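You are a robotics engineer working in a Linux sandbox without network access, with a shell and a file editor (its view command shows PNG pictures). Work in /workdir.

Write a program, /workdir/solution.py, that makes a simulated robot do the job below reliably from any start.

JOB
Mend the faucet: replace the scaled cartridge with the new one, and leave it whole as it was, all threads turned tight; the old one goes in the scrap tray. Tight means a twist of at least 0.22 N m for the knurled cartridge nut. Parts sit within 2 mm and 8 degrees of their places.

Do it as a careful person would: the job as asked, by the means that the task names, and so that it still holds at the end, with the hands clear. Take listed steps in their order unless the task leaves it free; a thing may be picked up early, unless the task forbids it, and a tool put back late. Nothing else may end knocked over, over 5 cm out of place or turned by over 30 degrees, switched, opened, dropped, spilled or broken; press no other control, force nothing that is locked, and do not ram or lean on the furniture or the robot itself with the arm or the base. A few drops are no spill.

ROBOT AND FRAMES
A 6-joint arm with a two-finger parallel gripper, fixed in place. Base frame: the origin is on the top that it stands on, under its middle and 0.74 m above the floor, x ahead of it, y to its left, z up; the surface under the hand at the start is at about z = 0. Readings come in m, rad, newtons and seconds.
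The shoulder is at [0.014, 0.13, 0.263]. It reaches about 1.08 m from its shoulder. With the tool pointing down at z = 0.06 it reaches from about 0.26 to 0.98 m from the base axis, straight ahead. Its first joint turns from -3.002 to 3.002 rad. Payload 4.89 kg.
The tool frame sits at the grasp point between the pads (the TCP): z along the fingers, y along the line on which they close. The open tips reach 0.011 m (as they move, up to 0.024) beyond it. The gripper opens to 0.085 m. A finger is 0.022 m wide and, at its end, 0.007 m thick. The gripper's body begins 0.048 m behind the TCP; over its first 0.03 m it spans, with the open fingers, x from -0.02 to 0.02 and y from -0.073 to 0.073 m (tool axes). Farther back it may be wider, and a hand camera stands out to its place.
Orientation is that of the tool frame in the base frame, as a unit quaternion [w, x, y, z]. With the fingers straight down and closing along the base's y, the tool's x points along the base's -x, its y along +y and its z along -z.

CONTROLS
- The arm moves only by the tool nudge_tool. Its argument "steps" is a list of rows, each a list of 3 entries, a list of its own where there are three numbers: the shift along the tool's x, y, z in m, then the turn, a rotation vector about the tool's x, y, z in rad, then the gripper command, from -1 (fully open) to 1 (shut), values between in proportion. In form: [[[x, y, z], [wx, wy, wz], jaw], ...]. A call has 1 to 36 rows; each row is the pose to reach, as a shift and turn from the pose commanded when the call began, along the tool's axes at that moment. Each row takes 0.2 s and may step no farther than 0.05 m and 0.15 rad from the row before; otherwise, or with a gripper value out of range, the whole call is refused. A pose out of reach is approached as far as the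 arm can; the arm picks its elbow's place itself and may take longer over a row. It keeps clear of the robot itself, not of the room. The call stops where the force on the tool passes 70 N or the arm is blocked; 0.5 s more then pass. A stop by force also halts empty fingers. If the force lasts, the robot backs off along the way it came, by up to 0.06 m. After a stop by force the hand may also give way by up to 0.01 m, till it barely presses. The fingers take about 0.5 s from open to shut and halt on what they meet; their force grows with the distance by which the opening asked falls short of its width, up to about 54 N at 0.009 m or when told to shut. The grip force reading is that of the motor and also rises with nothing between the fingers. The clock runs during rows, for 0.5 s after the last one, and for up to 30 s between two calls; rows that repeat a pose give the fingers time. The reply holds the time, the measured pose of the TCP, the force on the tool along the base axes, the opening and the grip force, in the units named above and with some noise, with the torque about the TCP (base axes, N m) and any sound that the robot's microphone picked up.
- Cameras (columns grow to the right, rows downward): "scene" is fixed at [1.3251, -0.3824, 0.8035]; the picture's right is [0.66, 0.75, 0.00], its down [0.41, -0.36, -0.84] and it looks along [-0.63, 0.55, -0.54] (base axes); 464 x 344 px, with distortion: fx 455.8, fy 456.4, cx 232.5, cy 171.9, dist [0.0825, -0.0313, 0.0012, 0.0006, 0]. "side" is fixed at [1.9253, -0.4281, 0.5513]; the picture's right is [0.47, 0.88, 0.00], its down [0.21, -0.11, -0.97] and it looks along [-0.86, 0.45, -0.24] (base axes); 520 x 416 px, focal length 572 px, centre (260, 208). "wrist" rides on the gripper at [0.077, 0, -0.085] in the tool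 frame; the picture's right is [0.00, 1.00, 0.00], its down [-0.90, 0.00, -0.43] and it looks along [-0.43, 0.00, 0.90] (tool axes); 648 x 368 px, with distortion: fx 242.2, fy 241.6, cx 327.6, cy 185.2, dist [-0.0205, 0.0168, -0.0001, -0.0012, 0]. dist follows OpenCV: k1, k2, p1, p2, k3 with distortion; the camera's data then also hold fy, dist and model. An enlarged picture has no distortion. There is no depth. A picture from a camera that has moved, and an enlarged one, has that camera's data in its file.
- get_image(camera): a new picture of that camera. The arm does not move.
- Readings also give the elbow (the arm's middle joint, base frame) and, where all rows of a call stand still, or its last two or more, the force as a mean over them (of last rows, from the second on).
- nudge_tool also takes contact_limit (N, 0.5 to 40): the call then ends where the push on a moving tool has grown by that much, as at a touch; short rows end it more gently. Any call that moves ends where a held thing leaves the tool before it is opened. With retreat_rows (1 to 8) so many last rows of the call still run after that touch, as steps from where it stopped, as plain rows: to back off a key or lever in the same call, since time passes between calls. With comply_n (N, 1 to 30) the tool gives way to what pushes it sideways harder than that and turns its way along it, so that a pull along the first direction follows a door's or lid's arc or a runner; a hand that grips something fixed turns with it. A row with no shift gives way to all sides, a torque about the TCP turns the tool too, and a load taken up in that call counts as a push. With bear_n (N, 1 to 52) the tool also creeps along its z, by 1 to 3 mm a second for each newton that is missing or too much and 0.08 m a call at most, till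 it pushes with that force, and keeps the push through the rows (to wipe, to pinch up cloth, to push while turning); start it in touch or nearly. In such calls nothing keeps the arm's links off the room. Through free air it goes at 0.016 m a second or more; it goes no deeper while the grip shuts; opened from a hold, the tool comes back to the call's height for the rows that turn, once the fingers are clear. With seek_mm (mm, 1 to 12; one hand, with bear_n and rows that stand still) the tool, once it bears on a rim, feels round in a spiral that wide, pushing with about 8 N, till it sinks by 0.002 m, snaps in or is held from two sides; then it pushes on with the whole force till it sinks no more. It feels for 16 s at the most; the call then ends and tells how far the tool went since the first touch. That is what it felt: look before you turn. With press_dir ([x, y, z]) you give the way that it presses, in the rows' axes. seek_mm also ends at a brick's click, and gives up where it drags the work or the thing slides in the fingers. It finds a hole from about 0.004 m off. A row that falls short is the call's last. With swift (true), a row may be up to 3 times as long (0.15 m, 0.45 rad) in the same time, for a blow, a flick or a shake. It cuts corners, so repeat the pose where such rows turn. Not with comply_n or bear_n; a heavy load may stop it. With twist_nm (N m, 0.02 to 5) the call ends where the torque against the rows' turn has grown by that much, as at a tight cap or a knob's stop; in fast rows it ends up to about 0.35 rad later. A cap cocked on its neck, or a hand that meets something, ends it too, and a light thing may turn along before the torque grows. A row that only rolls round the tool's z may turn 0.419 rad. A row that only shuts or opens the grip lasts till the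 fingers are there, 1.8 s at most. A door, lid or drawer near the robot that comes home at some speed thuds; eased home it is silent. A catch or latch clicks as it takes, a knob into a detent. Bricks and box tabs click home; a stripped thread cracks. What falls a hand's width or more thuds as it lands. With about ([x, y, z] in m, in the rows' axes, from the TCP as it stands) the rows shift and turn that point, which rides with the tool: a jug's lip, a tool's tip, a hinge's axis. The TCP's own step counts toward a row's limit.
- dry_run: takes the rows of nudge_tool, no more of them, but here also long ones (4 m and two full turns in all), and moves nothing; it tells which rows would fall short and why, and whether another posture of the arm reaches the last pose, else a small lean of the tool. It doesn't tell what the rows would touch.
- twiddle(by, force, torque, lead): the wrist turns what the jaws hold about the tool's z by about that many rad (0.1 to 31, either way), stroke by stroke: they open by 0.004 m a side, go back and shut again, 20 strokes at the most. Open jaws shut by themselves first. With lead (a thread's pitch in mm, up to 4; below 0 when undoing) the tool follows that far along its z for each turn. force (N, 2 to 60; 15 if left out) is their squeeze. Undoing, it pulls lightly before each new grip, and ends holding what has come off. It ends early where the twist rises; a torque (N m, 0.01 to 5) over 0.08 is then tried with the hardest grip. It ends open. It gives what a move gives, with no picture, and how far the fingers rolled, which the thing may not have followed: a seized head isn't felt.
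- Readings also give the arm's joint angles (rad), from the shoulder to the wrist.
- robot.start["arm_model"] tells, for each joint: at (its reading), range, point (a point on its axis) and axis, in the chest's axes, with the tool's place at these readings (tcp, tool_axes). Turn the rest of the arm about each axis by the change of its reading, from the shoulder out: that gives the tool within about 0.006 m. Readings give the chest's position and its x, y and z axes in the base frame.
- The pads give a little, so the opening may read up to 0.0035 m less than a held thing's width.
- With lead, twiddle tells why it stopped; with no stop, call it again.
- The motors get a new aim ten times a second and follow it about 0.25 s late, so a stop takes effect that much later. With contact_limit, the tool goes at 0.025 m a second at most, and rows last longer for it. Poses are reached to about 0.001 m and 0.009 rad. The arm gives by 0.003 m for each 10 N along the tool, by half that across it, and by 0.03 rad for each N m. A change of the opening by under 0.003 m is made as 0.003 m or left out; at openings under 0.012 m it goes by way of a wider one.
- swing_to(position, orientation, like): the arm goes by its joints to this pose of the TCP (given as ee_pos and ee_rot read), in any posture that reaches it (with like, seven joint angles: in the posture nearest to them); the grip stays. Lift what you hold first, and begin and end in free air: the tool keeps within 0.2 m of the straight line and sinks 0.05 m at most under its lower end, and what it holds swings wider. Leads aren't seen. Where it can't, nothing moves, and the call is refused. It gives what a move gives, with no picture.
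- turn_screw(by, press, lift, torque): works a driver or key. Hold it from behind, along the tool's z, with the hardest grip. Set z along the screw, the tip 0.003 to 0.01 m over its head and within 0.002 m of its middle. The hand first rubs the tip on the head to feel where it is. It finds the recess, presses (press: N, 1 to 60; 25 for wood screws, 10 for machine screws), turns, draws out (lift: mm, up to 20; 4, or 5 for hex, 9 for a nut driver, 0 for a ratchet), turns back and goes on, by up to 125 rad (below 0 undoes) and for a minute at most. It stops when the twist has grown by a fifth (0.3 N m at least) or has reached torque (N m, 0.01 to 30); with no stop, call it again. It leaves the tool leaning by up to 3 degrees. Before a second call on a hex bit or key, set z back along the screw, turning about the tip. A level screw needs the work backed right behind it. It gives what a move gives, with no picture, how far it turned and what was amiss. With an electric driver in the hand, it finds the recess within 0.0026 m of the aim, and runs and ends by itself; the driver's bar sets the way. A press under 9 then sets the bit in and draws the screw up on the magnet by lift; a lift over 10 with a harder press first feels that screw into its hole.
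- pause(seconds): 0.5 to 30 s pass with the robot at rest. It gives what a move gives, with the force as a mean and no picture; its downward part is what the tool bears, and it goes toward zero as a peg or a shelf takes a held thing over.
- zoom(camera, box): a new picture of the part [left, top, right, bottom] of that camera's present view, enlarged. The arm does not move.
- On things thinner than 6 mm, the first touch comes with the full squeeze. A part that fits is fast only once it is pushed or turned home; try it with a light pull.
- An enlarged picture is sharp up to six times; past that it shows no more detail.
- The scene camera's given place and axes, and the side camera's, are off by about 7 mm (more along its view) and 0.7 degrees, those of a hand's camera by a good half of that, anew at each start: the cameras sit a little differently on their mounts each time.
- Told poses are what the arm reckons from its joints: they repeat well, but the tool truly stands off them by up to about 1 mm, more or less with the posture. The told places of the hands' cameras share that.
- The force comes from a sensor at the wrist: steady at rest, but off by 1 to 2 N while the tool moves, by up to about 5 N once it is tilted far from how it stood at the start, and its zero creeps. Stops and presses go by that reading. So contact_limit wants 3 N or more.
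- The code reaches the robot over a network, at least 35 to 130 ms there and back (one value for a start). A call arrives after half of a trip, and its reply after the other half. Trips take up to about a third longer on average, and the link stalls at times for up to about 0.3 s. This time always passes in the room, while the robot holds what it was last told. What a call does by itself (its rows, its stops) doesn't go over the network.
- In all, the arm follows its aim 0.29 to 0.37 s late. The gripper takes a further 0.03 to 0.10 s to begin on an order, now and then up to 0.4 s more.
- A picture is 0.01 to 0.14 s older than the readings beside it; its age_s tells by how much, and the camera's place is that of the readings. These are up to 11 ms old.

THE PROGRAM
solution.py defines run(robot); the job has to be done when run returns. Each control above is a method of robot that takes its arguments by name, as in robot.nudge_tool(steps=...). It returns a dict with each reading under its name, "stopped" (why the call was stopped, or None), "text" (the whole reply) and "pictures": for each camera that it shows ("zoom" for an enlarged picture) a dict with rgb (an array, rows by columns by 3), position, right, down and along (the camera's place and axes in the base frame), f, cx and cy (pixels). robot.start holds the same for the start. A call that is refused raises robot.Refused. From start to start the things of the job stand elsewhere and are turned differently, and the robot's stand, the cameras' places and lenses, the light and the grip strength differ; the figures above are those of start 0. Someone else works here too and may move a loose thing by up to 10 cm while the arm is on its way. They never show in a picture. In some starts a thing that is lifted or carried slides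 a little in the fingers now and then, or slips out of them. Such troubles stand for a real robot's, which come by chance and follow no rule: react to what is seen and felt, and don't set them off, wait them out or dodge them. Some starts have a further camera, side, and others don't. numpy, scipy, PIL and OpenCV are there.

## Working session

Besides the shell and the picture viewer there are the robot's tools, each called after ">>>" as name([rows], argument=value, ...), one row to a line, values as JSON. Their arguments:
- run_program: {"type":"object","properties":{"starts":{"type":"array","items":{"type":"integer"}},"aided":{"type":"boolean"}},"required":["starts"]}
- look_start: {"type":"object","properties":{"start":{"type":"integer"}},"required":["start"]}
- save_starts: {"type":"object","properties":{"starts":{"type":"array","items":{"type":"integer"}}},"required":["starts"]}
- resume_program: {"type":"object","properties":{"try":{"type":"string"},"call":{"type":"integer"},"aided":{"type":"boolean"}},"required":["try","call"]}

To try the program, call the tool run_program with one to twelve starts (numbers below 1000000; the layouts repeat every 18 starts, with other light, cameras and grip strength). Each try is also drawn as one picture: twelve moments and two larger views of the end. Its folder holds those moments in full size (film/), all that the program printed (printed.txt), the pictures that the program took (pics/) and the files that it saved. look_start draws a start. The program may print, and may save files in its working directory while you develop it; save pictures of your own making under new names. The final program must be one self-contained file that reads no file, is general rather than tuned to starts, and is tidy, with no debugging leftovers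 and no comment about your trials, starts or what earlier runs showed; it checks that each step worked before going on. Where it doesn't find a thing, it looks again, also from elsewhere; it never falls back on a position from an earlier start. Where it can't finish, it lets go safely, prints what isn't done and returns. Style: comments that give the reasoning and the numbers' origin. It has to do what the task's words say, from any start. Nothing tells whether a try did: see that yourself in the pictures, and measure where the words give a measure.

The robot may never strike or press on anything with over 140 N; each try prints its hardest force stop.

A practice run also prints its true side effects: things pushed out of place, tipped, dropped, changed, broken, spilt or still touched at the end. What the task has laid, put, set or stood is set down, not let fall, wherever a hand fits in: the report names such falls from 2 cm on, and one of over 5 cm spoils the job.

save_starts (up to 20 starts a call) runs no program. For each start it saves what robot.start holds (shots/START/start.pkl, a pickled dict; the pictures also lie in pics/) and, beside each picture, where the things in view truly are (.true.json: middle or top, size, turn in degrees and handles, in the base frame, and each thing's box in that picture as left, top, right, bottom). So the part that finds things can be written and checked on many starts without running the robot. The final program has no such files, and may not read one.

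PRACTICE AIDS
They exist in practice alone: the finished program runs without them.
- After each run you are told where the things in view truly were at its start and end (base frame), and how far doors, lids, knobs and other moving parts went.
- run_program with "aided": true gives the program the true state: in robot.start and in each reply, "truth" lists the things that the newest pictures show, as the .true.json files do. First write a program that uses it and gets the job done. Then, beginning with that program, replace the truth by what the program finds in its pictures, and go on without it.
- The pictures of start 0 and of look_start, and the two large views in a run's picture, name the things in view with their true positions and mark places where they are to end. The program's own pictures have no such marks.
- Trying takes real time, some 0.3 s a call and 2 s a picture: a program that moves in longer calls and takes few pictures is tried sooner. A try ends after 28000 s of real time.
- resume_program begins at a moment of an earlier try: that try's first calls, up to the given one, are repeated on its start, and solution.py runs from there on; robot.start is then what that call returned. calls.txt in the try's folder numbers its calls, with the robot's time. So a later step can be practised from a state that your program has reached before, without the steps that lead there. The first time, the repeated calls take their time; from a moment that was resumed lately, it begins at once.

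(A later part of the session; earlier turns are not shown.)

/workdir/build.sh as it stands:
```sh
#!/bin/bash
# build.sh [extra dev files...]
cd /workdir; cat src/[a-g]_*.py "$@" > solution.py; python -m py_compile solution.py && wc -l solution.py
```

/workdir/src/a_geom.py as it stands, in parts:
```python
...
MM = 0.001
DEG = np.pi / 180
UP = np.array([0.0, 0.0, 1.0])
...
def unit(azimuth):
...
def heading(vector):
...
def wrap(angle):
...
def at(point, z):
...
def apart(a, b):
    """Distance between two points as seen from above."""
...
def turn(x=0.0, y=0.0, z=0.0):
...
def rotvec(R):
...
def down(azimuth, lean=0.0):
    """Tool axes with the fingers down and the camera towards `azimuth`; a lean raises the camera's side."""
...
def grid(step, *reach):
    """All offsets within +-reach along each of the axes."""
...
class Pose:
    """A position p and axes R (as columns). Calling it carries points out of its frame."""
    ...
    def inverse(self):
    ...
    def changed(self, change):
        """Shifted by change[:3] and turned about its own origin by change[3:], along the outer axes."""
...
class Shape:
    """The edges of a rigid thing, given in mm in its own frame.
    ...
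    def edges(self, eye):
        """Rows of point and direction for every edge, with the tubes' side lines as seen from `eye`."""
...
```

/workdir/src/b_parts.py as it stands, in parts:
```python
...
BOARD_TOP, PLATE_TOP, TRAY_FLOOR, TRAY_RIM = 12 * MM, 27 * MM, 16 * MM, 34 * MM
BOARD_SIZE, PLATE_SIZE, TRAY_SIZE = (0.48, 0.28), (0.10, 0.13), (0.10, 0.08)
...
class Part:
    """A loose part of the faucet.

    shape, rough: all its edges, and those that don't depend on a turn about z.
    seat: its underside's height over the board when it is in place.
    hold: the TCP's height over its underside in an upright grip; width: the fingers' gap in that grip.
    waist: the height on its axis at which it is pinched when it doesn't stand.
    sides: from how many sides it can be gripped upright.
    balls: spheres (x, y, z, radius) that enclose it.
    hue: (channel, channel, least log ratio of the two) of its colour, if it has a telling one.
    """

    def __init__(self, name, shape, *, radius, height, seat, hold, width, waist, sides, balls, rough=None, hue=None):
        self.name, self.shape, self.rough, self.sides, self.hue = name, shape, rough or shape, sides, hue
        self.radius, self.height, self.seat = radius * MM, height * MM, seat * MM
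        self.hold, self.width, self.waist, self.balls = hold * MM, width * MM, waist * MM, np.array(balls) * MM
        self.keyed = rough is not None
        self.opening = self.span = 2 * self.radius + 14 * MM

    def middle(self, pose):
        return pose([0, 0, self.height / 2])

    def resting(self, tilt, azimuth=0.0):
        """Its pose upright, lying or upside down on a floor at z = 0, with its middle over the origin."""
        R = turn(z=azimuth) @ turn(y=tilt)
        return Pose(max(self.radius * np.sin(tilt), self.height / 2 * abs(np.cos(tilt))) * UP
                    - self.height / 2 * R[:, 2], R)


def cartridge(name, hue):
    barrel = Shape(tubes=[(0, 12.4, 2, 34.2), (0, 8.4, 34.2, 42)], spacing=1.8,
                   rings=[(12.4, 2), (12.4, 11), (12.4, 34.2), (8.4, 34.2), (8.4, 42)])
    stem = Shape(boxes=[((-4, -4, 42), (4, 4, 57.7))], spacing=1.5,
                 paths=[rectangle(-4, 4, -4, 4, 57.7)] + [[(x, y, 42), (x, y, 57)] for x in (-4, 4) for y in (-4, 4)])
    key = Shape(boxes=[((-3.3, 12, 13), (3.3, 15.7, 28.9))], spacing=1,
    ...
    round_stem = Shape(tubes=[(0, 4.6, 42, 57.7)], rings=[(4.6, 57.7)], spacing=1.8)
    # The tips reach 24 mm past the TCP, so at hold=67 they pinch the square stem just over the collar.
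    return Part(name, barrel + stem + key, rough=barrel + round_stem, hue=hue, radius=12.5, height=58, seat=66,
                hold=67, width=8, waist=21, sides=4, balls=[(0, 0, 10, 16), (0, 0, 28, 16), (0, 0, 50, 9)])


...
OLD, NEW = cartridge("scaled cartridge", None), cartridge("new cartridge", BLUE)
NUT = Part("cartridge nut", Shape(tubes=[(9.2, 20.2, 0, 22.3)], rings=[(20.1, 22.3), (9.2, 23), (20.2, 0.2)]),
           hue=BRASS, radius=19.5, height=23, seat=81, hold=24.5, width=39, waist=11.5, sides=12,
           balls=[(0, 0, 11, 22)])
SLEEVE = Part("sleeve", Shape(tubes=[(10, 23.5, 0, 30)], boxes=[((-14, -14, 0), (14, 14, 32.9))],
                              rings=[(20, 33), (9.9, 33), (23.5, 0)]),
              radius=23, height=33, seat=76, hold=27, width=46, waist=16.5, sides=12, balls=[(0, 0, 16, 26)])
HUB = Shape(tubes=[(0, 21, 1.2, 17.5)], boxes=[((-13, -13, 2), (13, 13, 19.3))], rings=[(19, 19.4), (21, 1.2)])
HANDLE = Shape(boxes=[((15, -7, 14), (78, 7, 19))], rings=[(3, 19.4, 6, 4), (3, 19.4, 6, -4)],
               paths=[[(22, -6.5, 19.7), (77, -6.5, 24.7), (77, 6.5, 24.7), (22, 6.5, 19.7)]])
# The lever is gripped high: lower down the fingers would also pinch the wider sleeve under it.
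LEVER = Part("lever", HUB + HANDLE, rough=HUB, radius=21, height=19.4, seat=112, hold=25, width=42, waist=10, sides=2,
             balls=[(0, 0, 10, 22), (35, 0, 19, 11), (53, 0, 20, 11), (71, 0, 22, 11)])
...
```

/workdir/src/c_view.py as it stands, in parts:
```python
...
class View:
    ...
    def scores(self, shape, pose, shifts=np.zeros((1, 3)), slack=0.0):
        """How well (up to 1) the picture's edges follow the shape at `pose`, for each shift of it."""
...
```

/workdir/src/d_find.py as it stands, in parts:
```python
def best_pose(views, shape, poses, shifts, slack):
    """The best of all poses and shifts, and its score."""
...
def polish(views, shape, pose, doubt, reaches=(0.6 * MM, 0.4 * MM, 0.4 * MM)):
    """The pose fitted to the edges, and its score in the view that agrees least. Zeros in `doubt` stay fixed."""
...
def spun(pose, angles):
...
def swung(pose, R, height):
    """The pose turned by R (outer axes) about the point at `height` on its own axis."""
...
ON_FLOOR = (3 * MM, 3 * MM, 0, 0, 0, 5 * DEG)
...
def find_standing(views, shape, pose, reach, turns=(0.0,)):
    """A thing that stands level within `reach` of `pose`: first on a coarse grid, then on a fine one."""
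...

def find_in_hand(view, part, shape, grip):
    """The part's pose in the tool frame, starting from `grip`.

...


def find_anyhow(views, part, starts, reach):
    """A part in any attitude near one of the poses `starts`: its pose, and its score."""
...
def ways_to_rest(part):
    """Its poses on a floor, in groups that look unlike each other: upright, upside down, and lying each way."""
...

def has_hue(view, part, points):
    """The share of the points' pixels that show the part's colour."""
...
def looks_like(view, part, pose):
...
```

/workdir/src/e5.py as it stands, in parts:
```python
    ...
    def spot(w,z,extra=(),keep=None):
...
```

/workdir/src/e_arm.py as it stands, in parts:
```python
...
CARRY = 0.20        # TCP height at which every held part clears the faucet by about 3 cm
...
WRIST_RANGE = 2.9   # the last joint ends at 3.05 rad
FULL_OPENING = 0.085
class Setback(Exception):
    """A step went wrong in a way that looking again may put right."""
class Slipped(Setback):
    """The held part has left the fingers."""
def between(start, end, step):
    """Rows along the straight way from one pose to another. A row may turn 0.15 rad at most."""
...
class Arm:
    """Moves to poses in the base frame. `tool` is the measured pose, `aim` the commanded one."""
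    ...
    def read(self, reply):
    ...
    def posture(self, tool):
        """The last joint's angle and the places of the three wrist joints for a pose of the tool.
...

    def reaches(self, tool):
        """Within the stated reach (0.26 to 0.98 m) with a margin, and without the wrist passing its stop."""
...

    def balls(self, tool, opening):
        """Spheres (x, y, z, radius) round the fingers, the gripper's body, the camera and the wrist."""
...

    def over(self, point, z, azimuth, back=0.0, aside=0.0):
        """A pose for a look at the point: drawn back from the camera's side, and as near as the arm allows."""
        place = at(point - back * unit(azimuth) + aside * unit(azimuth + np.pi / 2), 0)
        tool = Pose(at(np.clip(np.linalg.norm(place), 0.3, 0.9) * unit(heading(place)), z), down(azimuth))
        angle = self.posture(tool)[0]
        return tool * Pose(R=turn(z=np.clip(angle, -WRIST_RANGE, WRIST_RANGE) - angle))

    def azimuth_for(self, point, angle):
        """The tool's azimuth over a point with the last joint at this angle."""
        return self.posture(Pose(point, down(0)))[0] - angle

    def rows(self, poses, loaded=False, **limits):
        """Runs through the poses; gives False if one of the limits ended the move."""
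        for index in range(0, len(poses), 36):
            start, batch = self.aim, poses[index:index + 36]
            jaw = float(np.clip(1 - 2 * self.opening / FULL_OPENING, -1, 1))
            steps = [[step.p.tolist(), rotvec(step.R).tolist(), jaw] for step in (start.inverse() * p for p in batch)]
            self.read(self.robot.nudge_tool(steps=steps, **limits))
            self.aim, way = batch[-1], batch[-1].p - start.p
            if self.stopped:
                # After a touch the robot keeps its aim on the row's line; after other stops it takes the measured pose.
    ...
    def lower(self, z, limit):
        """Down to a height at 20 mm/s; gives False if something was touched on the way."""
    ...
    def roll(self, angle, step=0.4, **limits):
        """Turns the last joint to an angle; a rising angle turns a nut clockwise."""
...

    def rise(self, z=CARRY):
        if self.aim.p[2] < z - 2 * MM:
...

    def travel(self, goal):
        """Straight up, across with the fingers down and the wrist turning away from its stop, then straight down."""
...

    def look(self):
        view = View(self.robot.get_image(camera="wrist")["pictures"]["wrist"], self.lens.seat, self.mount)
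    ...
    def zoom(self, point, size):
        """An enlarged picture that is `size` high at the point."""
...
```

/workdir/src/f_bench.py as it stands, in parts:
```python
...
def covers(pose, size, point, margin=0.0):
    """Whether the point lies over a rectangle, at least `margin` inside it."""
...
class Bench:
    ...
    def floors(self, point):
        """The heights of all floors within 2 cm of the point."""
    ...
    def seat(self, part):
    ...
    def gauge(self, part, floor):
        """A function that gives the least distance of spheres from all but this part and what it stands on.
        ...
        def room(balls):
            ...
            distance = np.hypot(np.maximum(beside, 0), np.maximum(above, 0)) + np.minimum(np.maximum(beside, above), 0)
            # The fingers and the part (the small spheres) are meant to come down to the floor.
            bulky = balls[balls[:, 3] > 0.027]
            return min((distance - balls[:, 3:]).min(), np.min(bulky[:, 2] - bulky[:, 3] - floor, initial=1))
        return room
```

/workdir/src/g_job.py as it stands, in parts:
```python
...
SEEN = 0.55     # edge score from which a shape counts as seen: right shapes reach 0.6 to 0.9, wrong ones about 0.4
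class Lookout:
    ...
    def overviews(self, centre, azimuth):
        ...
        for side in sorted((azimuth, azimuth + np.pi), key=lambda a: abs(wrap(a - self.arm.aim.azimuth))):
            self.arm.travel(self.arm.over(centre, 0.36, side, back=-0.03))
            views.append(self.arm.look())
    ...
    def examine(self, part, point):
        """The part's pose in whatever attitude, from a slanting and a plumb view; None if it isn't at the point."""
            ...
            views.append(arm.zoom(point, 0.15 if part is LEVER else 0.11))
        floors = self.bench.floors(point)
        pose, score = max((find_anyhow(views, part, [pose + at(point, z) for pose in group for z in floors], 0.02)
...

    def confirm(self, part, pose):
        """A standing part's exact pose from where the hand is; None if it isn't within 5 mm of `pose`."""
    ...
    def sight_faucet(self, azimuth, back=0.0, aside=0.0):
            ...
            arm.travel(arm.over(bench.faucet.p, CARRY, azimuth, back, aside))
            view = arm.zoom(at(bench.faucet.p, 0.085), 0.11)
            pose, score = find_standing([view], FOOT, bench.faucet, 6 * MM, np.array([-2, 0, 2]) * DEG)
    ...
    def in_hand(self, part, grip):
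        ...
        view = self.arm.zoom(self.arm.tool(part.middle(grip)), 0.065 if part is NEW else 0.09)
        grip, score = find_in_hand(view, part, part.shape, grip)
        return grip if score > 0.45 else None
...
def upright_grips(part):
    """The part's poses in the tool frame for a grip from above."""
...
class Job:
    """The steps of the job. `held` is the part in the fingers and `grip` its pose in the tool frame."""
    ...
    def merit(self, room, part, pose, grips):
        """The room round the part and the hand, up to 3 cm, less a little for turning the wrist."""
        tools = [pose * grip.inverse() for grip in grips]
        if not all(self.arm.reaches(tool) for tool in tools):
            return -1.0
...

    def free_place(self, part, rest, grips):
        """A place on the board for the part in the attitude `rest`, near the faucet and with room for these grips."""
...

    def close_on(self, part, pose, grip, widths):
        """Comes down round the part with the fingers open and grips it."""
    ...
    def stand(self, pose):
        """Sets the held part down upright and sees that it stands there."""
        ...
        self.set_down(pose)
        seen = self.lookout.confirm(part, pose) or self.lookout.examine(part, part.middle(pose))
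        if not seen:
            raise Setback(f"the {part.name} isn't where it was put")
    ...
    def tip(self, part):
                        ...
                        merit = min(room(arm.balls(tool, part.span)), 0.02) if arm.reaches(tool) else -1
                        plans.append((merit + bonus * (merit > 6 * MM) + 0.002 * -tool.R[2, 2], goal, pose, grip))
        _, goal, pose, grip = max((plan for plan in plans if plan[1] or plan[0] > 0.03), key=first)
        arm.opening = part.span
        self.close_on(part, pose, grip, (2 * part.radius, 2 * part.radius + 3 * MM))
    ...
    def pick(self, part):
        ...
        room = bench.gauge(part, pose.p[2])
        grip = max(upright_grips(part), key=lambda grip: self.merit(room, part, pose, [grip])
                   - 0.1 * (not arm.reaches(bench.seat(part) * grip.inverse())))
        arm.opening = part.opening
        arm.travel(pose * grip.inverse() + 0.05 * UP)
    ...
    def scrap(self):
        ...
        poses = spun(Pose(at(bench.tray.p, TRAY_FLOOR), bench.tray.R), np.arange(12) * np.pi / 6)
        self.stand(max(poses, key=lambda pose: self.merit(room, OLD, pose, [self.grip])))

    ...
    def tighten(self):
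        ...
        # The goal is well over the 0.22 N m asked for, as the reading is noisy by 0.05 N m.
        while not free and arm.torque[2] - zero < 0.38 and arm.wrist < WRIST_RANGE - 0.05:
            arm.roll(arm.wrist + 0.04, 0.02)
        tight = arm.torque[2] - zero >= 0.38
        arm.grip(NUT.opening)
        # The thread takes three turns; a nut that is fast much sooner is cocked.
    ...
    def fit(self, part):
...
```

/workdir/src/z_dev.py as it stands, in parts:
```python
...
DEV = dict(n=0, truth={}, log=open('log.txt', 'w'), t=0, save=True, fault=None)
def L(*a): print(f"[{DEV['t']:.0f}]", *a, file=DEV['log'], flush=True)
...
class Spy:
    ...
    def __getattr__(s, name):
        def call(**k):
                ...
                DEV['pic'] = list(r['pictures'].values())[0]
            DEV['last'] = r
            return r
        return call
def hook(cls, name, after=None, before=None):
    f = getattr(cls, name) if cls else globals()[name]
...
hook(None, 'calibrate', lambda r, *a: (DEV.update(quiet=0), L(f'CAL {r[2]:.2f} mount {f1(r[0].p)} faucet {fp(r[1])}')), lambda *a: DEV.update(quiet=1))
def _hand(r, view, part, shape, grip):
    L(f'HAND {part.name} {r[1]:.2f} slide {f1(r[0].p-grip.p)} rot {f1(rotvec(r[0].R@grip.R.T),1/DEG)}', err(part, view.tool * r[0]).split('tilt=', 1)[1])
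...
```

>>> run_program(starts=[17], aided=true)

```text
start 17: the program ran to its end; ended at 8 s after 119 calls; force stops 0; side effects: none; picture: runs/017_start17/film.png
truly, at the start (base frame, m): mixer faucet body middle [0.346, 0.143, 0.057], turned -33.0 degrees; new cartridge middle [0.457, 0.394, 0.023], turned 176.0 degrees; faucet sleeve middle [0.364, 0.171, 0.105], turned -33.0 degrees; mixer faucet lever middle [0.349, 0.147, 0.137], turned -33.0 degrees; mixer scrap top [0.596, 0.223, 0.016], turned -92.0 degrees; scrap tray middle [0.596, 0.223, 0.023], turned -92.0 degrees; mesh strainer middle [0.74, 0.05, 0.01], turned -9.0 degrees; beige work board middle [0.391, 0.218, 0.006], turned -2.0 degrees
truly, at the end (base frame, m): mixer faucet body middle [0.346, 0.143, 0.057], turned -33.0 degrees; new cartridge middle [0.457, 0.394, 0.023], turned 176.0 degrees; faucet sleeve middle [0.364, 0.171, 0.105], turned -33.0 degrees; mixer faucet lever middle [0.349, 0.147, 0.137], turned -33.0 degrees; mixer scrap top [0.596, 0.223, 0.016], turned -92.0 degrees; scrap tray middle [0.596, 0.223, 0.023], turned -92.0 degrees; mesh strainer middle [0.74, 0.05, 0.01], turned -9.0 degrees; beige work board middle [0.391, 0.218, 0.006], turned -2.0 degrees
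{'stopped': None, 'text': 'every row is in reach', 'every row is in reach': '', 'truth': [{'name': 'mixer faucet body', 'centre': [0.346, 0.143, 0.057], 'size': [0.13, 0.165, 0.09], 'yaw': -33.0, 'tilt': 0, 'foot_top_z': [0.012, 0.102]}, {'name': 'new cartridge', 'centre': [0.457, 0.394, 0.023], 'size': [0.028, 0.025, 0.058], 'yaw': 176.0, 'tilt': 65, 'foot_top_z': [0.0, 0.047]}, {'name': 'faucet sleeve', 'centre': [0.364, 0.171, 0.105], 'size': [0.046, 0.047, 0.033], 'yaw': -33.0, 'tilt': 0, 'foot_top_z': [0.088, 0.121]}, {'name': 'mixer faucet lever', 'centre': [0.349, 0.147, 0.137], 'size': [0.042, 0.099, 0.026], 'yaw': -33.0, 'tilt': 0, 'foot_top_z': [0.124, 0.15]}, {'name': 'mixer scrap', 'top': [0.596, 0.223, 0.016], 'size': [0.094, 0.074], 'yaw': -92.0}, {'name': 'scrap tray', 'centre': [0.596, 0.223, 0.023], 'size': [0.1, 0.08, 0.022], 'yaw': -92.0, 'tilt': 0, 'foot_top_z': [0.012, 0.034]}, {'name': 'mesh strainer', 'centre': [0.74, 0.05, 0.01], 'size': [0.042, 0.042, 0.019], 'yaw': -9.0, 'tilt': 0, 'foot_top_z': [0.0, 0.019]}, {'name': 'beige work board', 'centre': [0.391, 0.218, 0.006], 'size': [0.48, 0.28, 0.012], 'yaw': -2.0, 'tilt': 0, 'foot_top_z': [0.0, 0.012]}], 'pictures': {}}
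every row is in reach
z=0.04 q=-1.6: -120:Xb -100:Xb -80:38b -60:30b -40:32b -20:32b 0:32b 20:32b 40:32b 60:30b 80:28b 100:X 120:X 
z=0.04 q=1.6: -120:Xb -100:Xb -80:X -60:40 -40:32b -20:32b 0:32b 20:32b 40:32b 60:30b 80:28b 100:26b 120:24b 
z=0.04 q=0: -120:Xb -100:Xb -80:38b -60:30b -40:32b -20:32b 0:32b 20:32b 40:32b 60:30b 80:28b 100:26b 120:24b 
z=0.2 q=-1.6: -120:Xb -100:Xb -80:40b -60:22b -40:24b -20:26b 0:26b 20:26b 40:24b 60:34b 80:32b 100:X 120:X 
z=0.2 q=1.6: -120:Xb -100:X -80:X -60:40 -40:24b -20:26b 0:26b 20:26b 40:24b 60:34b 80:32b 100:34b 120:36b 
z=0.2 q=0: -120:Xb -100:Xb -80:40b -60:22b -40:24b -20:26b 0:26b 20:26b 40:24b 60:34b 80:32b 100:34b 120:36b 
z=0.31 q=-1.6: -120:Xb -100:Xb -80:40b -60:20b -40:22b -20:24b 0:24b 20:24b 40:22b 60:38b 80:38b 100:X 120:X 
z=0.31 q=1.6: -120:Xb -100:X -80:X -60:40 -40:24 -20:22b 0:24b 20:24b 40:22b 60:38b 80:38b 100:40b 120:42b 
z=0.31 q=0: -120:Xb -100:Xb -80:40b -60:ok -40:ok -20:20b 0:20b 20:20b 40:ok 60:38b 80:38b 100:40b 120:42b
```

```bash
cd /workdir; python - <<'E'
def sub(p,a,b):
    s=open(p).read(); assert s.count(a)==1,(p,a,s.count(a)); open(p,'w').write(s.replace(a,b))
def cut(p,a,b,new):
    s=open(p).read(); i=s.index(a); j=s.index(b,i); open(p,'w').write(s[:i]+new+s[j:])
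A='src/e_arm.py'
cut(A,'    def reaches(self','    def balls(','''    def suits(self, tool):
        """Whether the last joint stays off its stop at this pose and on the way down to it, and the wrist off the top."""
        (angle, joints), (level, _) = (self.posture(pose) for pose in (tool, Pose(tool.p, down(tool.azimuth))))
        return max(abs(angle), abs(level), abs(angle - level)) < WRIST_RANGE and joints[:, 2].min() > 0.11

''')
cut(A,'    def over(self','    def azimuth_for','''    def over(self, point, z, azimuth, back=0.0, aside=0.0):
        """Goes to look at the point, drawn back from the camera's side, or as near to there as the arm can."""
        place = at(point - back * unit(azimuth) + aside * unit(azimuth + np.pi / 2), z)
        inward = np.sign(0.6 - np.hypot(*place[:2])) * unit(heading(place))
        for shift in np.arange(0, 0.2, 0.03):
            tool = Pose(place + shift * inward, down(azimuth))
            angle = self.posture(tool)[0]
            tool *= Pose(R=turn(z=np.clip(angle, -WRIST_RANGE, WRIST_RANGE) - angle))
            if self.route(tool):
                break
        self.travel(tool)

''')
sub(A,'''            jaw = float(np.clip(1 - 2 * self.opening / FULL_OPENING, -1, 1))
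            steps = [[step.p.tolist(), rotvec(step.R).tolist(), jaw] for step in (start.inverse() * p for p in batch)]
            self.read(self.robot.nudge_tool(steps=steps, **limits))
            self.aim, way = batch[-1], batch[-1].p - start.p
''','''            reply = self.robot.nudge_tool(steps=self.steps(batch), **limits)
            self.read(reply)
            self.aim, way = batch[-1], batch[-1].p - start.p
            if "out of reach" in reply["text"]:
                self.aim = self.tool
                raise Setback("a pose is out of reach")
''')
sub(A,'''    def rows(self, poses''','''    def steps(self, poses):
        inward, jaw = self.aim.inverse(), float(np.clip(1 - 2 * self.opening / FULL_OPENING, -1, 1))
        return [[step.p.tolist(), rotvec(step.R).tolist(), jaw] for step in (inward * pose for pose in poses)]

    def rows(self, poses''')
cut(A,'    def travel(self','    def look(','''    def crossing(self, here, there):
        """Rows between two level poses, on an arc round the robot, with the wrist turning away from its stop."""
        spin = (self.posture(here)[0] - self.posture(there)[0]
                + wrap(self.azimuth_for(there.p, 0) - self.azimuth_for(here.p, 0)))
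        swing, radii = wrap(heading(there.p) - heading(here.p)), [np.hypot(*pose.p[:2]) for pose in (here, there)]
        count = int(np.hypot(swing * max(radii), radii[1] - radii[0]) / 0.045) + 1
        under_way = np.clip(spin, -0.135 * count, 0.135 * count)
        poses = [Pose(at(np.interp(share, (0, 1), radii) * unit(heading(here.p) + share * swing), here.p[2]),
                      turn(z=share * under_way) @ here.R) for share in np.arange(1, count + 1) / count]
        # A row that only rolls may turn three times as far.
        count = int(abs(spin - under_way) / 0.4) + 1
        return poses + [poses[-1] * Pose(R=turn(z=(under_way - spin) * k / count)) for k in range(1, count + 1)]

    def route(self, goal):
        """Rows that go straight up, across with the fingers down, and down to the carrying height over the goal.

        Gives None if the arm would meet its own stand on them or below, which only a dry run tells.
        """
        start = self.aim
        near = apart(start.p, goal.p) < 0.015 and np.linalg.norm(rotvec(goal.R @ start.R.T)) < 0.3
        last = max(goal.p[2], min(start.p[2], CARRY) if near else CARRY)
        for height in sorted({max(start.p[2], last), last}, reverse=True):
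            poses = between(start, Pose(at(start.p, height), start.R), 0.045)
            if not near:
                here, there = (Pose(at(pose.p, height), down(pose.azimuth)) for pose in (start, goal))
                poses += between(poses[-1], here, 0.045) + self.crossing(here, there)
            for z in (height, last):
                poses += between(poses[-1], Pose(at(goal.p, z), goal.R), 0.045)
            samples = poses[::len(poses) // 34 + 1] + [poses[-1], goal]
            if "every row is in reach" in self.robot.dry_run(steps=self.steps(samples))["text"]:
                return poses
        return None

    def travel(self, goal):
        poses = self.route(goal)
        if not poses:
            raise Setback("a place is out of reach")
        self.rows(poses)
        # Below the carrying height something may have been put in the way.
        if goal.p[2] < self.aim.p[2] - 2 * MM and not self.lower(goal.p[2], 6):
            raise Setback("the hand touched something on its way down")

''')
B='src/f_bench.py'
cut(B,"            # The fingers and the part (the small","        return room","            return (distance - balls[:, 3:]).min()\n")
F='src/d_find.py'
cut(F,"def find_in_hand","def find_anyhow",'''def find_in_hand(view, part, grip):
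    """The part's pose in the tool frame and its score, starting from `grip`.

    Flat pads leave it free to slide along the tool's x and z and to pitch about y, and little else. A slide along
    the line of sight hardly shows, so the part is taken to have slid only if that fits clearly better.
    """
    def settled(held, doubt):
        held = held.changed(fit(lambda x: [(view, part.shape, tool * held.changed(x))], doubt,
                                (0.8 * MM, 0.5 * MM, 0.4 * MM)))
        return held, view.scores(part.shape, tool * held)[0]

    tool = view.tool
    pose = tool * grip
    for slide, pitch, steps, slack in ((12 * MM, 15 * DEG, 5, 0.8 * MM), (2 * MM, 3 * DEG, 2, 0)):
        ticks = np.arange(-steps, steps + 1) / steps
        poses = [swung(pose, turn(*(a * pitch * tool.R[:, 1])), 0.7 * part.height) + b * slide * tool.R[:, 2]
                 for a in ticks for b in ticks]
        pose, _ = best_pose([view], part.shape, poses, grid(slide / 16, slide, slide / 6, 0) @ tool.R.T, slack)
    slid = settled(tool.inverse() * pose, (2 * MM, MM, 2 * MM, 0.3 * DEG, 3 * DEG, 3 * DEG))
    kept = settled(grip, (MM, MM, 0, 0, 0, 3 * DEG))
    return slid if slid[1] > kept[1] + 0.05 else kept


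''')
J='src/g_job.py'
s=open(J).read()
s=s.replace("self.arm.travel(self.arm.over(centre, 0.36, side, back=-0.03))","self.arm.over(centre, 0.36, side, back=-0.03)")
import re
s=re.sub(r"arm\.travel\(arm\.over\((.*)\)\)\n",r"arm.over(\1)\n",s)
s=s.replace("arm.reaches(","arm.suits(").replace("find_in_hand(view, part, part.shape, grip)","find_in_hand(view, part, grip)")
s=s.replace("view = arm.zoom(at(bench.faucet.p, 0.085), 0.11)","view = arm.zoom(at(bench.faucet.p, 0.055), 0.16)")
open(J,'w').write(s)
cut(J,"        floors = self.bench.floors(point)","    def confirm(",'''        pose, score = find_resting(views, part, point, self.bench.floors(point))
        return pose if score > SEEN - 0.05 and looks_like(views[1], part, pose) else None

''')
sub(F,"def has_hue(",'''def find_resting(views, part, point, floors):
    """A part in any attitude within 2 cm of the point, resting on one of the floors: its pose, and its score."""
    found = []
    for group in ways_to_rest(part):
        pose, score = find_anyhow(views, part, [pose + at(point, z) for pose in group for z in floors], 0.02)
        # A fit that sinks into the floor has matched the wrong edges.
        ends = pose(np.outer([0, part.height], UP))[:, 2] - np.array([part.radius, part.crown]) * np.sin(pose.tilt)
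        found.append((pose, score - 20 * max(0, min(floors) - 2 * MM - ends.min())))
    # Standing leaves fewer freedoms, and so gives a firmer fit.
    upright = found[0][0]
    level = Pose(at(upright.p, min(floors, key=lambda z: abs(z - upright.p[2]))), turn(z=upright.azimuth))
    level, _ = find_standing(views, part.rough, level, 6 * MM)
    if part.keyed:
        level, _ = best_pose(views, part.marks, spun(level, np.arange(0, 360, 2) * DEG), np.zeros((1, 3)), 0)
    level, score = polish(views, part.shape, level, ON_FLOOR)
    return max(found + [(level, score + 0.05)], key=second)


def has_hue(''')
P='src/b_parts.py'
sub(P,"""    shape, rough: all its edges, and those that don't depend on a turn about z.
""","""    rough, marks: its edges that don't depend on a turn about z, and those that do; shape: all that it shows.
    radius, crown: its radius at the underside and at the top.
""")
sub(P,"""    def __init__(self, name, shape, *, radius, height, seat, hold, width, waist, sides, balls, rough=None, hue=None):
        self.name, self.shape, self.rough, self.sides, self.hue = name, shape, rough or shape, sides, hue
        self.radius, self.height, self.seat = radius * MM, height * MM, seat * MM
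""","""    def __init__(self, name, shape, *, radius, crown, height, seat, hold, width, waist, sides, balls,
                 marks=None, blur=Shape(), hue=None):
        self.name, self.sides, self.hue, self.marks = name, sides, hue, marks
        self.shape, self.rough = shape + (marks or Shape()), shape + blur
        self.radius, self.crown, self.height, self.seat = radius * MM, crown * MM, height * MM, seat * MM
        if marks:
            self.marks = copy.copy(self.shape)
            self.marks.fixed = marks.fixed
""")
sub(P,"self.keyed = rough is not None","self.keyed = marks is not None")
sub(P,"Part(name, barrel + stem + key, rough=barrel + round_stem, hue=hue, radius=12.5,","Part(name, barrel, marks=stem + key, blur=round_stem, hue=hue, radius=12.5, crown=4,")
sub(P,"radius=19.5,","radius=19.5, crown=19.5,"); sub(P,"radius=23,","radius=23, crown=21,"); sub(P,'HUB + HANDLE, rough=HUB, radius=21,','HUB, marks=HANDLE, radius=21, crown=19,')
cut(J,"    def free_place(","    def close_on(",'''    def best_in_reach(self, plans):
        """Of (merit, pose, grip, ...) plans the best one to which the arm has a way."""
        for plan in sorted(plans, key=first, reverse=True)[:60]:
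            if plan[0] > -0.5 and self.arm.route(plan[1] * plan[2].inverse()):
                return plan[1:]
        raise Setback("the hand has no way to the place")

    def free_place(self, part, rest, grips):
        """A place on the board for the part in the attitude `rest`, near the faucet and with room for these grips."""
        bench = self.bench
        room = bench.gauge(part, BOARD_TOP)
        # Nearer than 0.4 m the arm can't always look down on a place.
        spots = [spot for spot in bench.board(grid(0.02, 0.2, 0.1, 0))
                 if bench.floors(spot) == [BOARD_TOP] and np.hypot(*spot[:2]) > 0.4]
        poses = [Pose(spot, turn(z=azimuth)) * rest for spot in spots for azimuth in np.arange(12) * np.pi / 6]
        return self.best_in_reach((self.merit(room, part, pose, grips) - 0.04 * apart(pose.p, bench.faucet.p), pose, grips[0])
                                  for pose in poses if covers(bench.board, BOARD_SIZE, pose(part.balls[-1, :3]), 0.02))[0]

''')
sub(J,"        seen = self.lookout.confirm(part, pose) or self.lookout.examine(part, part.middle(pose))\n","""        # The new cartridge is only put down after trouble, and then its key is looked at afresh.
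        seen = part is not NEW and self.lookout.confirm(part, pose) or self.lookout.examine(part, part.middle(pose))
""")
sub(J,'''                        plans.append((merit + bonus * (merit > 6 * MM) + 0.002 * -tool.R[2, 2], goal, pose, grip))
        _, goal, pose, grip = max((plan for plan in plans if plan[1] or plan[0] > 0.03), key=first)
''','''                        if goal or merit > 5 * MM:
                            plans.append((merit + bonus - 0.002 * tool.R[2, 2], pose, grip, goal))
        pose, grip, goal = self.best_in_reach(plans)
''')
sub(J,'''        grip = max(upright_grips(part), key=lambda grip: self.merit(room, part, pose, [grip])
                   - 0.1 * (not arm.suits(bench.seat(part) * grip.inverse())))
''','''        _, grip = self.best_in_reach((self.merit(room, part, pose, [grip])
                                      - 0.1 * (not arm.suits(bench.seat(part) * grip.inverse())), pose, grip)
                                     for grip in upright_grips(part))
''')
sub(J,"self.stand(max(poses, key=lambda pose: self.merit(room, OLD, pose, [self.grip])))","self.stand(self.best_in_reach((self.merit(room, OLD, pose, [self.grip]), pose, self.grip) for pose in poses)[0])")
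sub(J,'''        while not free and arm.torque[2] - zero < 0.38 and arm.wrist < WRIST_RANGE - 0.05:
            arm.roll(arm.wrist + 0.04, 0.02)
        tight = arm.torque[2] - zero >= 0.38
''','''        twist = 0.0
        while not free and twist < 0.36 and arm.wrist < WRIST_RANGE - 0.05:
            arm.roll(arm.wrist + 0.04, 0.02)
            twist = arm.twist() - zero
        tight = twist > 0.3
''')
sub(A,"    def rise(self",'''    def twist(self):
        """The torque about the vertical. Single readings jump while the pads strain, hence a median."""
        readings = []
        for _ in range(5):
            self.read(self.robot.pause(seconds=0.5))
            readings.append(self.torque[2])
        return np.median(readings)

    def rise(self''')
D='src/z_dev.py'
sub(D,"def _hand(r, view, part, shape, grip):","def _hand(r, view, part, grip):")
E
cat > src/y_drop.py <<'E'


# fault injection: open the fingers on the way, once for each part
import random
_cross = Arm.travel
JOB = []
_init = Job.__init__
def _i(s, r): _init(s, r); JOB.append(s); random.seed(int(r.start['pictures']['wrist']['rgb'].sum()))
Job.__init__ = _i
DROPS = {LEVER: 1, SLEEVE: 1, NUT: 1, OLD: 1, NEW: 1}
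def _t(a, goal):
    j = JOB[0]
    if j.held and DROPS[j.held] and apart(a.aim.p, goal.p) > .06 and goal.tilt > 178 * DEG:
        poses = a.route(goal)
        if poses:
            ks = [k for k, p in enumerate(poses) if p.p[2] > .19]
            moving = [k for k in ks[1:] if apart(poses[k].p, poses[k - 1].p) > .005] or ks
            k = random.choice(moving); DROPS[j.held] -= 1
            st = a.steps(poses[:min(36, k + 3)])
            for x in st[max(0, min(k, 35) - 2):]: x[2] = -.8
            a.read(a.robot.nudge_tool(steps=st)); a.aim = a.tool; a.opening = .07; a.read(a.robot.pause(seconds=2)); a.aim = a.tool
            L('DROPPED', j.held.name); raise Slipped('dropped on purpose')
    return _cross(a, goal)
Arm.travel = _t
E
./build.sh src/z_dev.py src/y_drop.py
```

```text
1512 solution.py
```

>>> run_program(starts=[1,4,12,17,20,27], aided=true)

```text
start 1: the program ran to its end; ended at 26 s after 84 calls; force stops 0; side effects: none; picture: runs/018_start1/film.png
truly, at the start (base frame, m): mixer faucet body middle [0.467, 0.208, 0.057], turned -9.0 degrees; new cartridge middle [0.64, 0.343, 0.041], turned -143.0 degrees; faucet sleeve middle [0.472, 0.24, 0.105], turned -9.0 degrees; mixer faucet lever middle [0.468, 0.212, 0.137], turned -9.0 degrees; mixer scrap top [0.443, 0.376, 0.016], turned -61.0 degrees; beige work board middle [0.464, 0.282, 0.006], turned 0.0 degrees; scrap tray middle [0.443, 0.376, 0.023], turned -61.0 degrees; mesh strainer middle [0.84, 0.1, 0.01], turned -9.0 degrees
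truly, at the end (base frame, m): mixer faucet body middle [0.467, 0.208, 0.057], turned -9.0 degrees; new cartridge middle [0.64, 0.343, 0.041], turned -143.0 degrees; faucet sleeve middle [0.472, 0.24, 0.105], turned -9.0 degrees; mixer faucet lever middle [0.468, 0.212, 0.137], turned -9.0 degrees; mixer scrap top [0.443, 0.376, 0.016], turned -61.0 degrees; scrap tray middle [0.443, 0.376, 0.023], turned -61.0 degrees; beige work board middle [0.464, 0.282, 0.006], turned 0.0 degrees; faucet leaflet middle [0.455, 0.582, 0.133], turned 0.0 degrees
Setback: a place is out of reach
Setback: a place is out of reach
Setback: a place is out of reach
Setback: a place is out of reach
Setback: a place is out of reach
Setback: a place is out of reach
Not done: find the faucet, the tray and the new cartridge; take the lever off; take the sleeve off; unscrew the nut; put the scaled cartridge in the scrap tray; put the new cartridge in; screw the nut tight; put the sleeve back; put the lever back; check the scrap tray

start 4: the program ran to its end; ended at 213 s after 248 calls; force stops 0; side effects: none; picture: runs/018_start4/film.png
truly, at the start (base frame, m): mixer faucet body middle [0.407, 0.187, 0.057], turned -9.0 degrees; new cartridge middle [0.635, 0.197, 0.041], turned 81.0 degrees; faucet sleeve middle [0.412, 0.22, 0.105], turned -9.0 degrees; mixer faucet lever middle [0.408, 0.192, 0.137], turned -9.0 degrees; mixer scrap top [0.557, 0.132, 0.016], turned 4.0 degrees; faucet leaflet middle [0.498, 0.519, 0.133], turned 6.0 degrees; beige work board middle [0.451, 0.194, 0.006], turned -13.0 degrees; scrap tray middle [0.557, 0.132, 0.023], turned 4.0 degrees
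truly, at the end (base frame, m): mixer faucet body middle [0.407, 0.188, 0.057], turned -8.0 degrees; new cartridge middle [0.635, 0.197, 0.041], turned 81.0 degrees; knurled cartridge nut middle [0.41, 0.221, 0.111], turned -124.0 degrees; faucet sleeve middle [0.547, 0.255, 0.029], turned -30.0 degrees; mixer faucet lever middle [0.294, 0.284, 0.025], turned 0.0 degrees; scaled cartridge middle [0.413, 0.22, 0.107], turned -9.0 degrees; mixer scrap top [0.557, 0.132, 0.016], turned 4.0 degrees; scrap tray middle [0.557, 0.132, 0.023], turned 4.0 degrees; beige work board middle [0.451, 0.194, 0.006], turned -13.0 degrees; faucet leaflet middle [0.498, 0.519, 0.133], turned 6.0 degrees; mesh strainer middle [0.79, 0.05, 0.01], turned -9.0 degrees
Setback: a place is out of reach
Setback: dropped on purpose
Setback: dropped on purpose
Setback: dropped on purpose
Setback: a place is out of reach
Setback: a place is out of reach
Setback: a place is out of reach
Setback: a place is out of reach
Setback: a place is out of reach
Not done: unscrew the nut; put the scaled cartridge in the scrap tray; put the new cartridge in; screw the nut tight; put the sleeve back; put the lever back; check the scrap tray

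start 12: the program ran to its end; ended at 25 s after 92 calls; force stops 0; side effects: none; picture: runs/018_start12/film.png
truly, at the start (base frame, m): mixer faucet body middle [0.322, -0.496, 0.057], turned 116.0 degrees; new cartridge middle [0.188, -0.375, 0.041], turned -43.0 degrees; faucet sleeve middle [0.293, -0.511, 0.105], turned 116.0 degrees; mixer faucet lever middle [0.318, -0.498, 0.137], turned 116.0 degrees; mixer scrap top [0.326, -0.256, 0.016], turned 104.0 degrees; scrap tray middle [0.326, -0.256, 0.023], turned 104.0 degrees; mesh strainer middle [0.45, -0.11, 0.01], turned 81.0 degrees; beige work board middle [0.307, -0.431, 0.006], turned 104.0 degrees
truly, at the end (base frame, m): mixer faucet body middle [0.322, -0.496, 0.057], turned 116.0 degrees; new cartridge middle [0.188, -0.375, 0.041], turned -43.0 degrees; faucet sleeve middle [0.293, -0.511, 0.105], turned 116.0 degrees; mixer faucet lever middle [0.318, -0.498, 0.137], turned 116.0 degrees; mixer scrap top [0.326, -0.256, 0.016], turned 104.0 degrees; beige work board middle [0.307, -0.431, 0.006], turned 104.0 degrees; scrap tray middle [0.326, -0.256, 0.023], turned 104.0 degrees; faucet leaflet middle [-0.043, -0.483, 0.133], turned 85.0 degrees
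Setback: a place is out of reach
Setback: a place is out of reach
Setback: a place is out of reach
Setback: a place is out of reach
Setback: a place is out of reach
Setback: a place is out of reach
Not done: find the faucet, the tray and the new cartridge; take the lever off; take the sleeve off; unscrew the nut; put the scaled cartridge in the scrap tray; put the new cartridge in; screw the nut tight; put the sleeve back; put the lever back; check the scrap tray

start 17: the program ran to its end; ended at 65 s after 144 calls; force stops 0; side effects: none; picture: runs/018_start17/film.png
truly, at the start (base frame, m): mixer faucet body middle [0.346, 0.143, 0.057], turned -33.0 degrees; new cartridge middle [0.457, 0.394, 0.023], turned 176.0 degrees; faucet sleeve middle [0.364, 0.171, 0.105], turned -33.0 degrees; mixer faucet lever middle [0.349, 0.147, 0.137], turned -33.0 degrees; mixer scrap top [0.596, 0.223, 0.016], turned -92.0 degrees; scrap tray middle [0.596, 0.223, 0.023], turned -92.0 degrees; mesh strainer middle [0.74, 0.05, 0.01], turned -9.0 degrees; beige work board middle [0.391, 0.218, 0.006], turned -2.0 degrees
truly, at the end (base frame, m): mixer faucet body middle [0.346, 0.143, 0.057], turned -33.0 degrees; new cartridge middle [0.457, 0.394, 0.023], turned 176.0 degrees; faucet sleeve middle [0.364, 0.171, 0.105], turned -33.0 degrees; mixer faucet lever middle [0.349, 0.147, 0.137], turned -33.0 degrees; mixer scrap top [0.596, 0.223, 0.016], turned -92.0 degrees; beige work board middle [0.391, 0.218, 0.006], turned -2.0 degrees; faucet leaflet middle [0.343, 0.515, 0.133], turned -6.0 degrees; scrap tray middle [0.596, 0.223, 0.023], turned -92.0 degrees
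Setback: a place is out of reach
Setback: a place is out of reach
Setback: a place is out of reach
Setback: a place is out of reach
Setback: a place is out of reach
Setback: a place is out of reach
Not done: find the faucet, the tray and the new cartridge; take the lever off; take the sleeve off; unscrew the nut; put the scaled cartridge in the scrap tray; put the new cartridge in; screw the nut tight; put the sleeve back; put the lever back; check the scrap tray

start 20: the program ran to its end; ended at 254 s after 240 calls; force stops 0; side effects: none; picture: runs/018_start20/film.png
truly, at the start (base frame, m): mixer faucet body middle [0.378, 0.122, 0.057], turned 25.0 degrees; new cartridge middle [0.616, 0.184, 0.041], turned 104.0 degrees; faucet sleeve middle [0.364, 0.152, 0.105], turned 25.0 degrees; mixer faucet lever middle [0.376, 0.126, 0.137], turned 25.0 degrees; mixer scrap top [0.617, 0.054, 0.016], turned 115.0 degrees; scrap tray middle [0.617, 0.054, 0.023], turned 115.0 degrees; mesh strainer middle [0.79, 0.0, 0.01], turned -9.0 degrees; beige work board middle [0.457, 0.122, 0.006], turned -16.0 degrees
truly, at the end (base frame, m): mixer faucet body middle [0.378, 0.122, 0.057], turned 25.0 degrees; new cartridge middle [0.616, 0.184, 0.041], turned 104.0 degrees; knurled cartridge nut middle [0.364, 0.152, 0.104], turned 25.0 degrees; faucet sleeve middle [0.364, 0.152, 0.105], turned 25.0 degrees; mixer faucet lever middle [0.373, 0.129, 0.118], turned 23.0 degrees; scaled cartridge middle [0.366, 0.153, 0.107], turned 25.0 degrees; mixer scrap top [0.617, 0.054, 0.016], turned 115.0 degrees; beige work board middle [0.457, 0.122, 0.006], turned -16.0 degrees; scrap tray middle [0.617, 0.054, 0.023], turned 115.0 degrees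; faucet leaflet middle [0.455, 0.471, 0.133], turned 9.0 degrees
Setback: a place is out of reach
Setback: dropped on purpose
Setback: a place is out of reach
Setback: a place is out of reach
Setback: the hand touched something on its way down
Setback: the hand touched something on its way down
Setback: a place is out of reach
Not done: take the lever off; take the sleeve off; unscrew the nut; put the scaled cartridge in the scrap tray; put the new cartridge in; screw the nut tight; put the sleeve back; put the lever back; check the scrap tray

start 27: the program ran to its end; ended at 335 s after 410 calls; force stops 0; side effects: none; picture: runs/018_start27/film.png
truly, at the start (base frame, m): mixer faucet body middle [0.404, 0.131, 0.057], turned -18.0 degrees; new cartridge middle [0.452, 0.303, 0.041], turned 90.0 degrees; faucet sleeve middle [0.414, 0.162, 0.105], turned -18.0 degrees; mixer faucet lever middle [0.405, 0.135, 0.137], turned -18.0 degrees; mixer scrap top [0.582, 0.272, 0.016], turned -141.0 degrees; faucet leaflet middle [0.404, 0.487, 0.133], turned 0.0 degrees; scrap tray middle [0.582, 0.272, 0.023], turned -141.0 degrees; beige work board middle [0.416, 0.177, 0.006], turned -4.0 degrees
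truly, at the end (base frame, m): mixer faucet body middle [0.404, 0.131, 0.057], turned -18.0 degrees; new cartridge middle [0.452, 0.303, 0.041], turned 90.0 degrees; faucet sleeve middle [0.414, 0.162, 0.105], turned -18.0 degrees; mixer faucet lever middle [0.404, 0.133, 0.135], turned -18.0 degrees; mixer scrap top [0.582, 0.272, 0.016], turned -141.0 degrees; faucet leaflet middle [0.404, 0.487, 0.133], turned 0.0 degrees; beige work board middle [0.416, 0.177, 0.006], turned -4.0 degrees
Setback: a place is out of reach
Setback: a place is out of reach
Setback: dropped on purpose
Setback: a place is out of reach
Setback: a place is out of reach
Setback: a place is out of reach
Setback: a place is out of reach
Setback: a place is out of reach
Not done: take the lever off; take the sleeve off; unscrew the nut; put the scaled cartridge in the scrap tray; put the new cartridge in; screw the nut tight; put the sleeve back; put the lever back; check the scrap tray
```

```bash
cd /workdir; python - <<'E'
s=open('src/z_dev.py').read()
s=s.replace("            DEV['last'] = r\n","""            DEV['last'] = r
            if name == 'dry_run' and 'every row' not in r['text']: L('  DRY', len(k['steps']), r['text'][:400].replace('\\n', ' | '))
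""")
open('src/z_dev.py','w').write(s)
E
./build.sh src/z_dev.py; grep -v "  pic" runs/018_start1/log.txt | head -12 | cut -c1-200;  grep -v -E "^\[[0-9]+\]     p=|  pic |plate|tray" runs/018_start20/log.txt | cut -c1-200 | sed -n '8,50p'
```

```text
1489 solution.py
[4]     p=(470.0 310.3 359.9) az=90 ln=0 q7=1.96 F=(0.3 -0.5 -0.4) T=(0.07 0.05 0.00) gap=85.1
[4] == recover
[6]     p=(470.0 310.3 359.9) az=90 ln=0 q7=1.96 F=(0.2 -0.5 -0.6) T=(0.07 0.03 0.00) gap=85.1
[8]     p=(470.0 310.3 359.9) az=90 ln=0 q7=1.96 F=(0.0 -0.4 -0.2) T=(0.05 0.01 0.00) gap=85.1
[8] == recover
[10]     p=(470.0 310.3 359.9) az=90 ln=0 q7=1.96 F=(0.0 -0.3 -0.4) T=(0.04 0.02 0.00) gap=85.1
[12]     p=(470.0 310.2 359.9) az=90 ln=0 q7=1.96 F=(0.4 0.1 -0.5) T=(-0.02 0.06 0.00) gap=85.1
[12] == recover
[14]     p=(470.0 310.2 359.9) az=90 ln=0 q7=1.96 F=(0.5 0.1 -0.4) T=(-0.01 0.08 0.00) gap=85.1
[16]     p=(470.0 310.2 359.9) az=90 ln=0 q7=1.96 F=(0.3 -0.1 -0.3) T=(0.01 0.05 0.00) gap=85.1
[16] == recover
[18]     p=(470.0 310.2 359.9) az=90 ln=0 q7=1.96 F=(0.4 0.1 -0.4) T=(-0.02 0.07 0.01) gap=85.1
[41]   anyhow 0.16 (598.2 195.9 26.5) az=-126.6 tilt=90.2
[41]   standing 0.62 moved (0.1 -0.1 0.0) -0.0
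[41] EXAMINE new cartridge (603.3 188.2 41.0) -> (615.6 182.6 12.0) az=14.0 tilt=0.0 ERR (-0.7 0.0 0.0) 0.0 truetilt=0
[41] == remove lever
[47]   standing 0.91 moved (-0.2 -0.1 0.0) -0.0
[47] ONFAUCET lever 0.83 off seat (-0.1 -0.0 -0.0) (363.5 151.6 124.0) az=-64.7 tilt=0.6 ERR (-0.5 -0.3 -0.0) 0.3 truetilt=0
[47] == take_off lever
[55] == park
[55] PLACE lever (312.9 268.5 12.0) az=0.0 tilt=0.0 30
[61] DROPPED lever
[61] !! SETBACK in park dropped on purpose
[61] == recover
[62] == remove lever
[65]   standing 0.89 moved (0.0 0.0 0.0) 0.0
[65] ONFAUCET lever 0.18 off seat (-0.0 -0.0 5.5) None TRUE None TRUE mid=(373.0 129.0 118.0) yaw=23.0 tilt=70
[65] == search lever
[68] !! SETBACK in search a place is out of reach
[68] == recover
[71] == remove lever
[74]   standing 0.88 moved (0.5 -1.3 0.0) 0.0
[74] ONFAUCET lever 0.16 off seat (0.0 -0.0 4.0) None TRUE None TRUE mid=(373.0 129.0 118.0) yaw=23.0 tilt=70
[74] == search lever
[78] !! SETBACK in search a place is out of reach
[78] == recover
[80] == remove lever
[84]   standing 0.88 moved (-0.3 0.2 0.0) 0.1
[84] ONFAUCET lever 0.12 off seat (-0.0 -0.1 22.2) None TRUE None TRUE mid=(373.0 129.0 118.0) yaw=23.0 tilt=70
[84] == search lever
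[91]   propose lever ['0.87(779 10)', '0.65(579 20)', '0.62(615 187)', '0.57(327 122)', '0.55(303 322)', '0.54(375 158)']
[91]   propose lever ['0.81(776 1)', '0.76(254 47)', '0.70(314 29)', '0.66(597 421)', '0.65(614 187)', '0.65(395 88)']
[109]   anyhow 0.11 (243.8 50.8 2.5) az=-37.0 tilt=3.2
[109]   anyhow 0.15 (242.7 53.4 23.1) az=-21.5 tilt=174.1
[109]   anyhow 0.28 (267.6 29.0 35.9) az=63.5 tilt=88.2
[109]   anyhow 0.25 (245.7 58.8 29.1) az=-16.3 tilt=89.2
[109]   standing 0.17 moved (0.8 0.9 0.0) 0.1
[109] EXAMINE lever (253.8 47.2 33.0) -> None TRUE None TRUE mid=(373.0 129.0 118.0) yaw=23.0 tilt=70
[119]   anyhow 0.39 (790.9 0.6 -9.9) az=-89.7 tilt=7.2
[119]   anyhow 0.74 (789.1 1.0 9.8) az=-101.5 tilt=168.0
[119]   anyhow 0.23 (787.1 -12.0 15.9) az=-88.5 tilt=115.3
[119]   anyhow 0.21 (789.2 3.8 9.9) az=174.6 tilt=75.4
[119]   standing 0.54 moved (-2.7 -2.0 0.0) -0.0
[119] EXAMINE lever (778.8 9.7 9.7) -> (789.1 1.0 9.8) az=-101.5 tilt=168.0 mid=(789.8 -0.9 0.3) TRUE mid=(373.0 129.0 118.0) yaw=23.0 tilt=70
[119] == tip lever
```

>>> run_program(starts=[1], aided=true)

```text
start 1: the program ran to its end; ended at 31 s after 124 calls; force stops 0; side effects: none; picture: runs/019_start1/film.png
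truly, at the start (base frame, m): mixer faucet body middle [0.467, 0.208, 0.057], turned -9.0 degrees; new cartridge middle [0.64, 0.343, 0.041], turned -143.0 degrees; faucet sleeve middle [0.472, 0.24, 0.105], turned -9.0 degrees; mixer faucet lever middle [0.468, 0.212, 0.137], turned -9.0 degrees; mixer scrap top [0.443, 0.376, 0.016], turned -61.0 degrees; beige work board middle [0.464, 0.282, 0.006], turned 0.0 degrees; scrap tray middle [0.443, 0.376, 0.023], turned -61.0 degrees; mesh strainer middle [0.84, 0.1, 0.01], turned -9.0 degrees
truly, at the end (base frame, m): mixer faucet body middle [0.467, 0.208, 0.057], turned -9.0 degrees; new cartridge middle [0.64, 0.343, 0.041], turned -143.0 degrees; faucet sleeve middle [0.472, 0.24, 0.105], turned -9.0 degrees; mixer faucet lever middle [0.468, 0.212, 0.137], turned -9.0 degrees; mixer scrap top [0.443, 0.376, 0.016], turned -61.0 degrees; scrap tray middle [0.443, 0.376, 0.023], turned -61.0 degrees; beige work board middle [0.464, 0.282, 0.006], turned 0.0 degrees; faucet leaflet middle [0.455, 0.582, 0.133], turned 0.0 degrees
Setback: a place is out of reach
Setback: a place is out of reach
Setback: a place is out of reach
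Setback: a place is out of reach
Setback: a place is out of reach
Setback: a place is out of reach
Not done: find the faucet, the tray and the new cartridge; take the lever off; take the sleeve off; unscrew the nut; put the scaled cartridge in the scrap tray; put the new cartridge in; screw the nut tight; put the sleeve back; put the lever back; check the scrap tray
```

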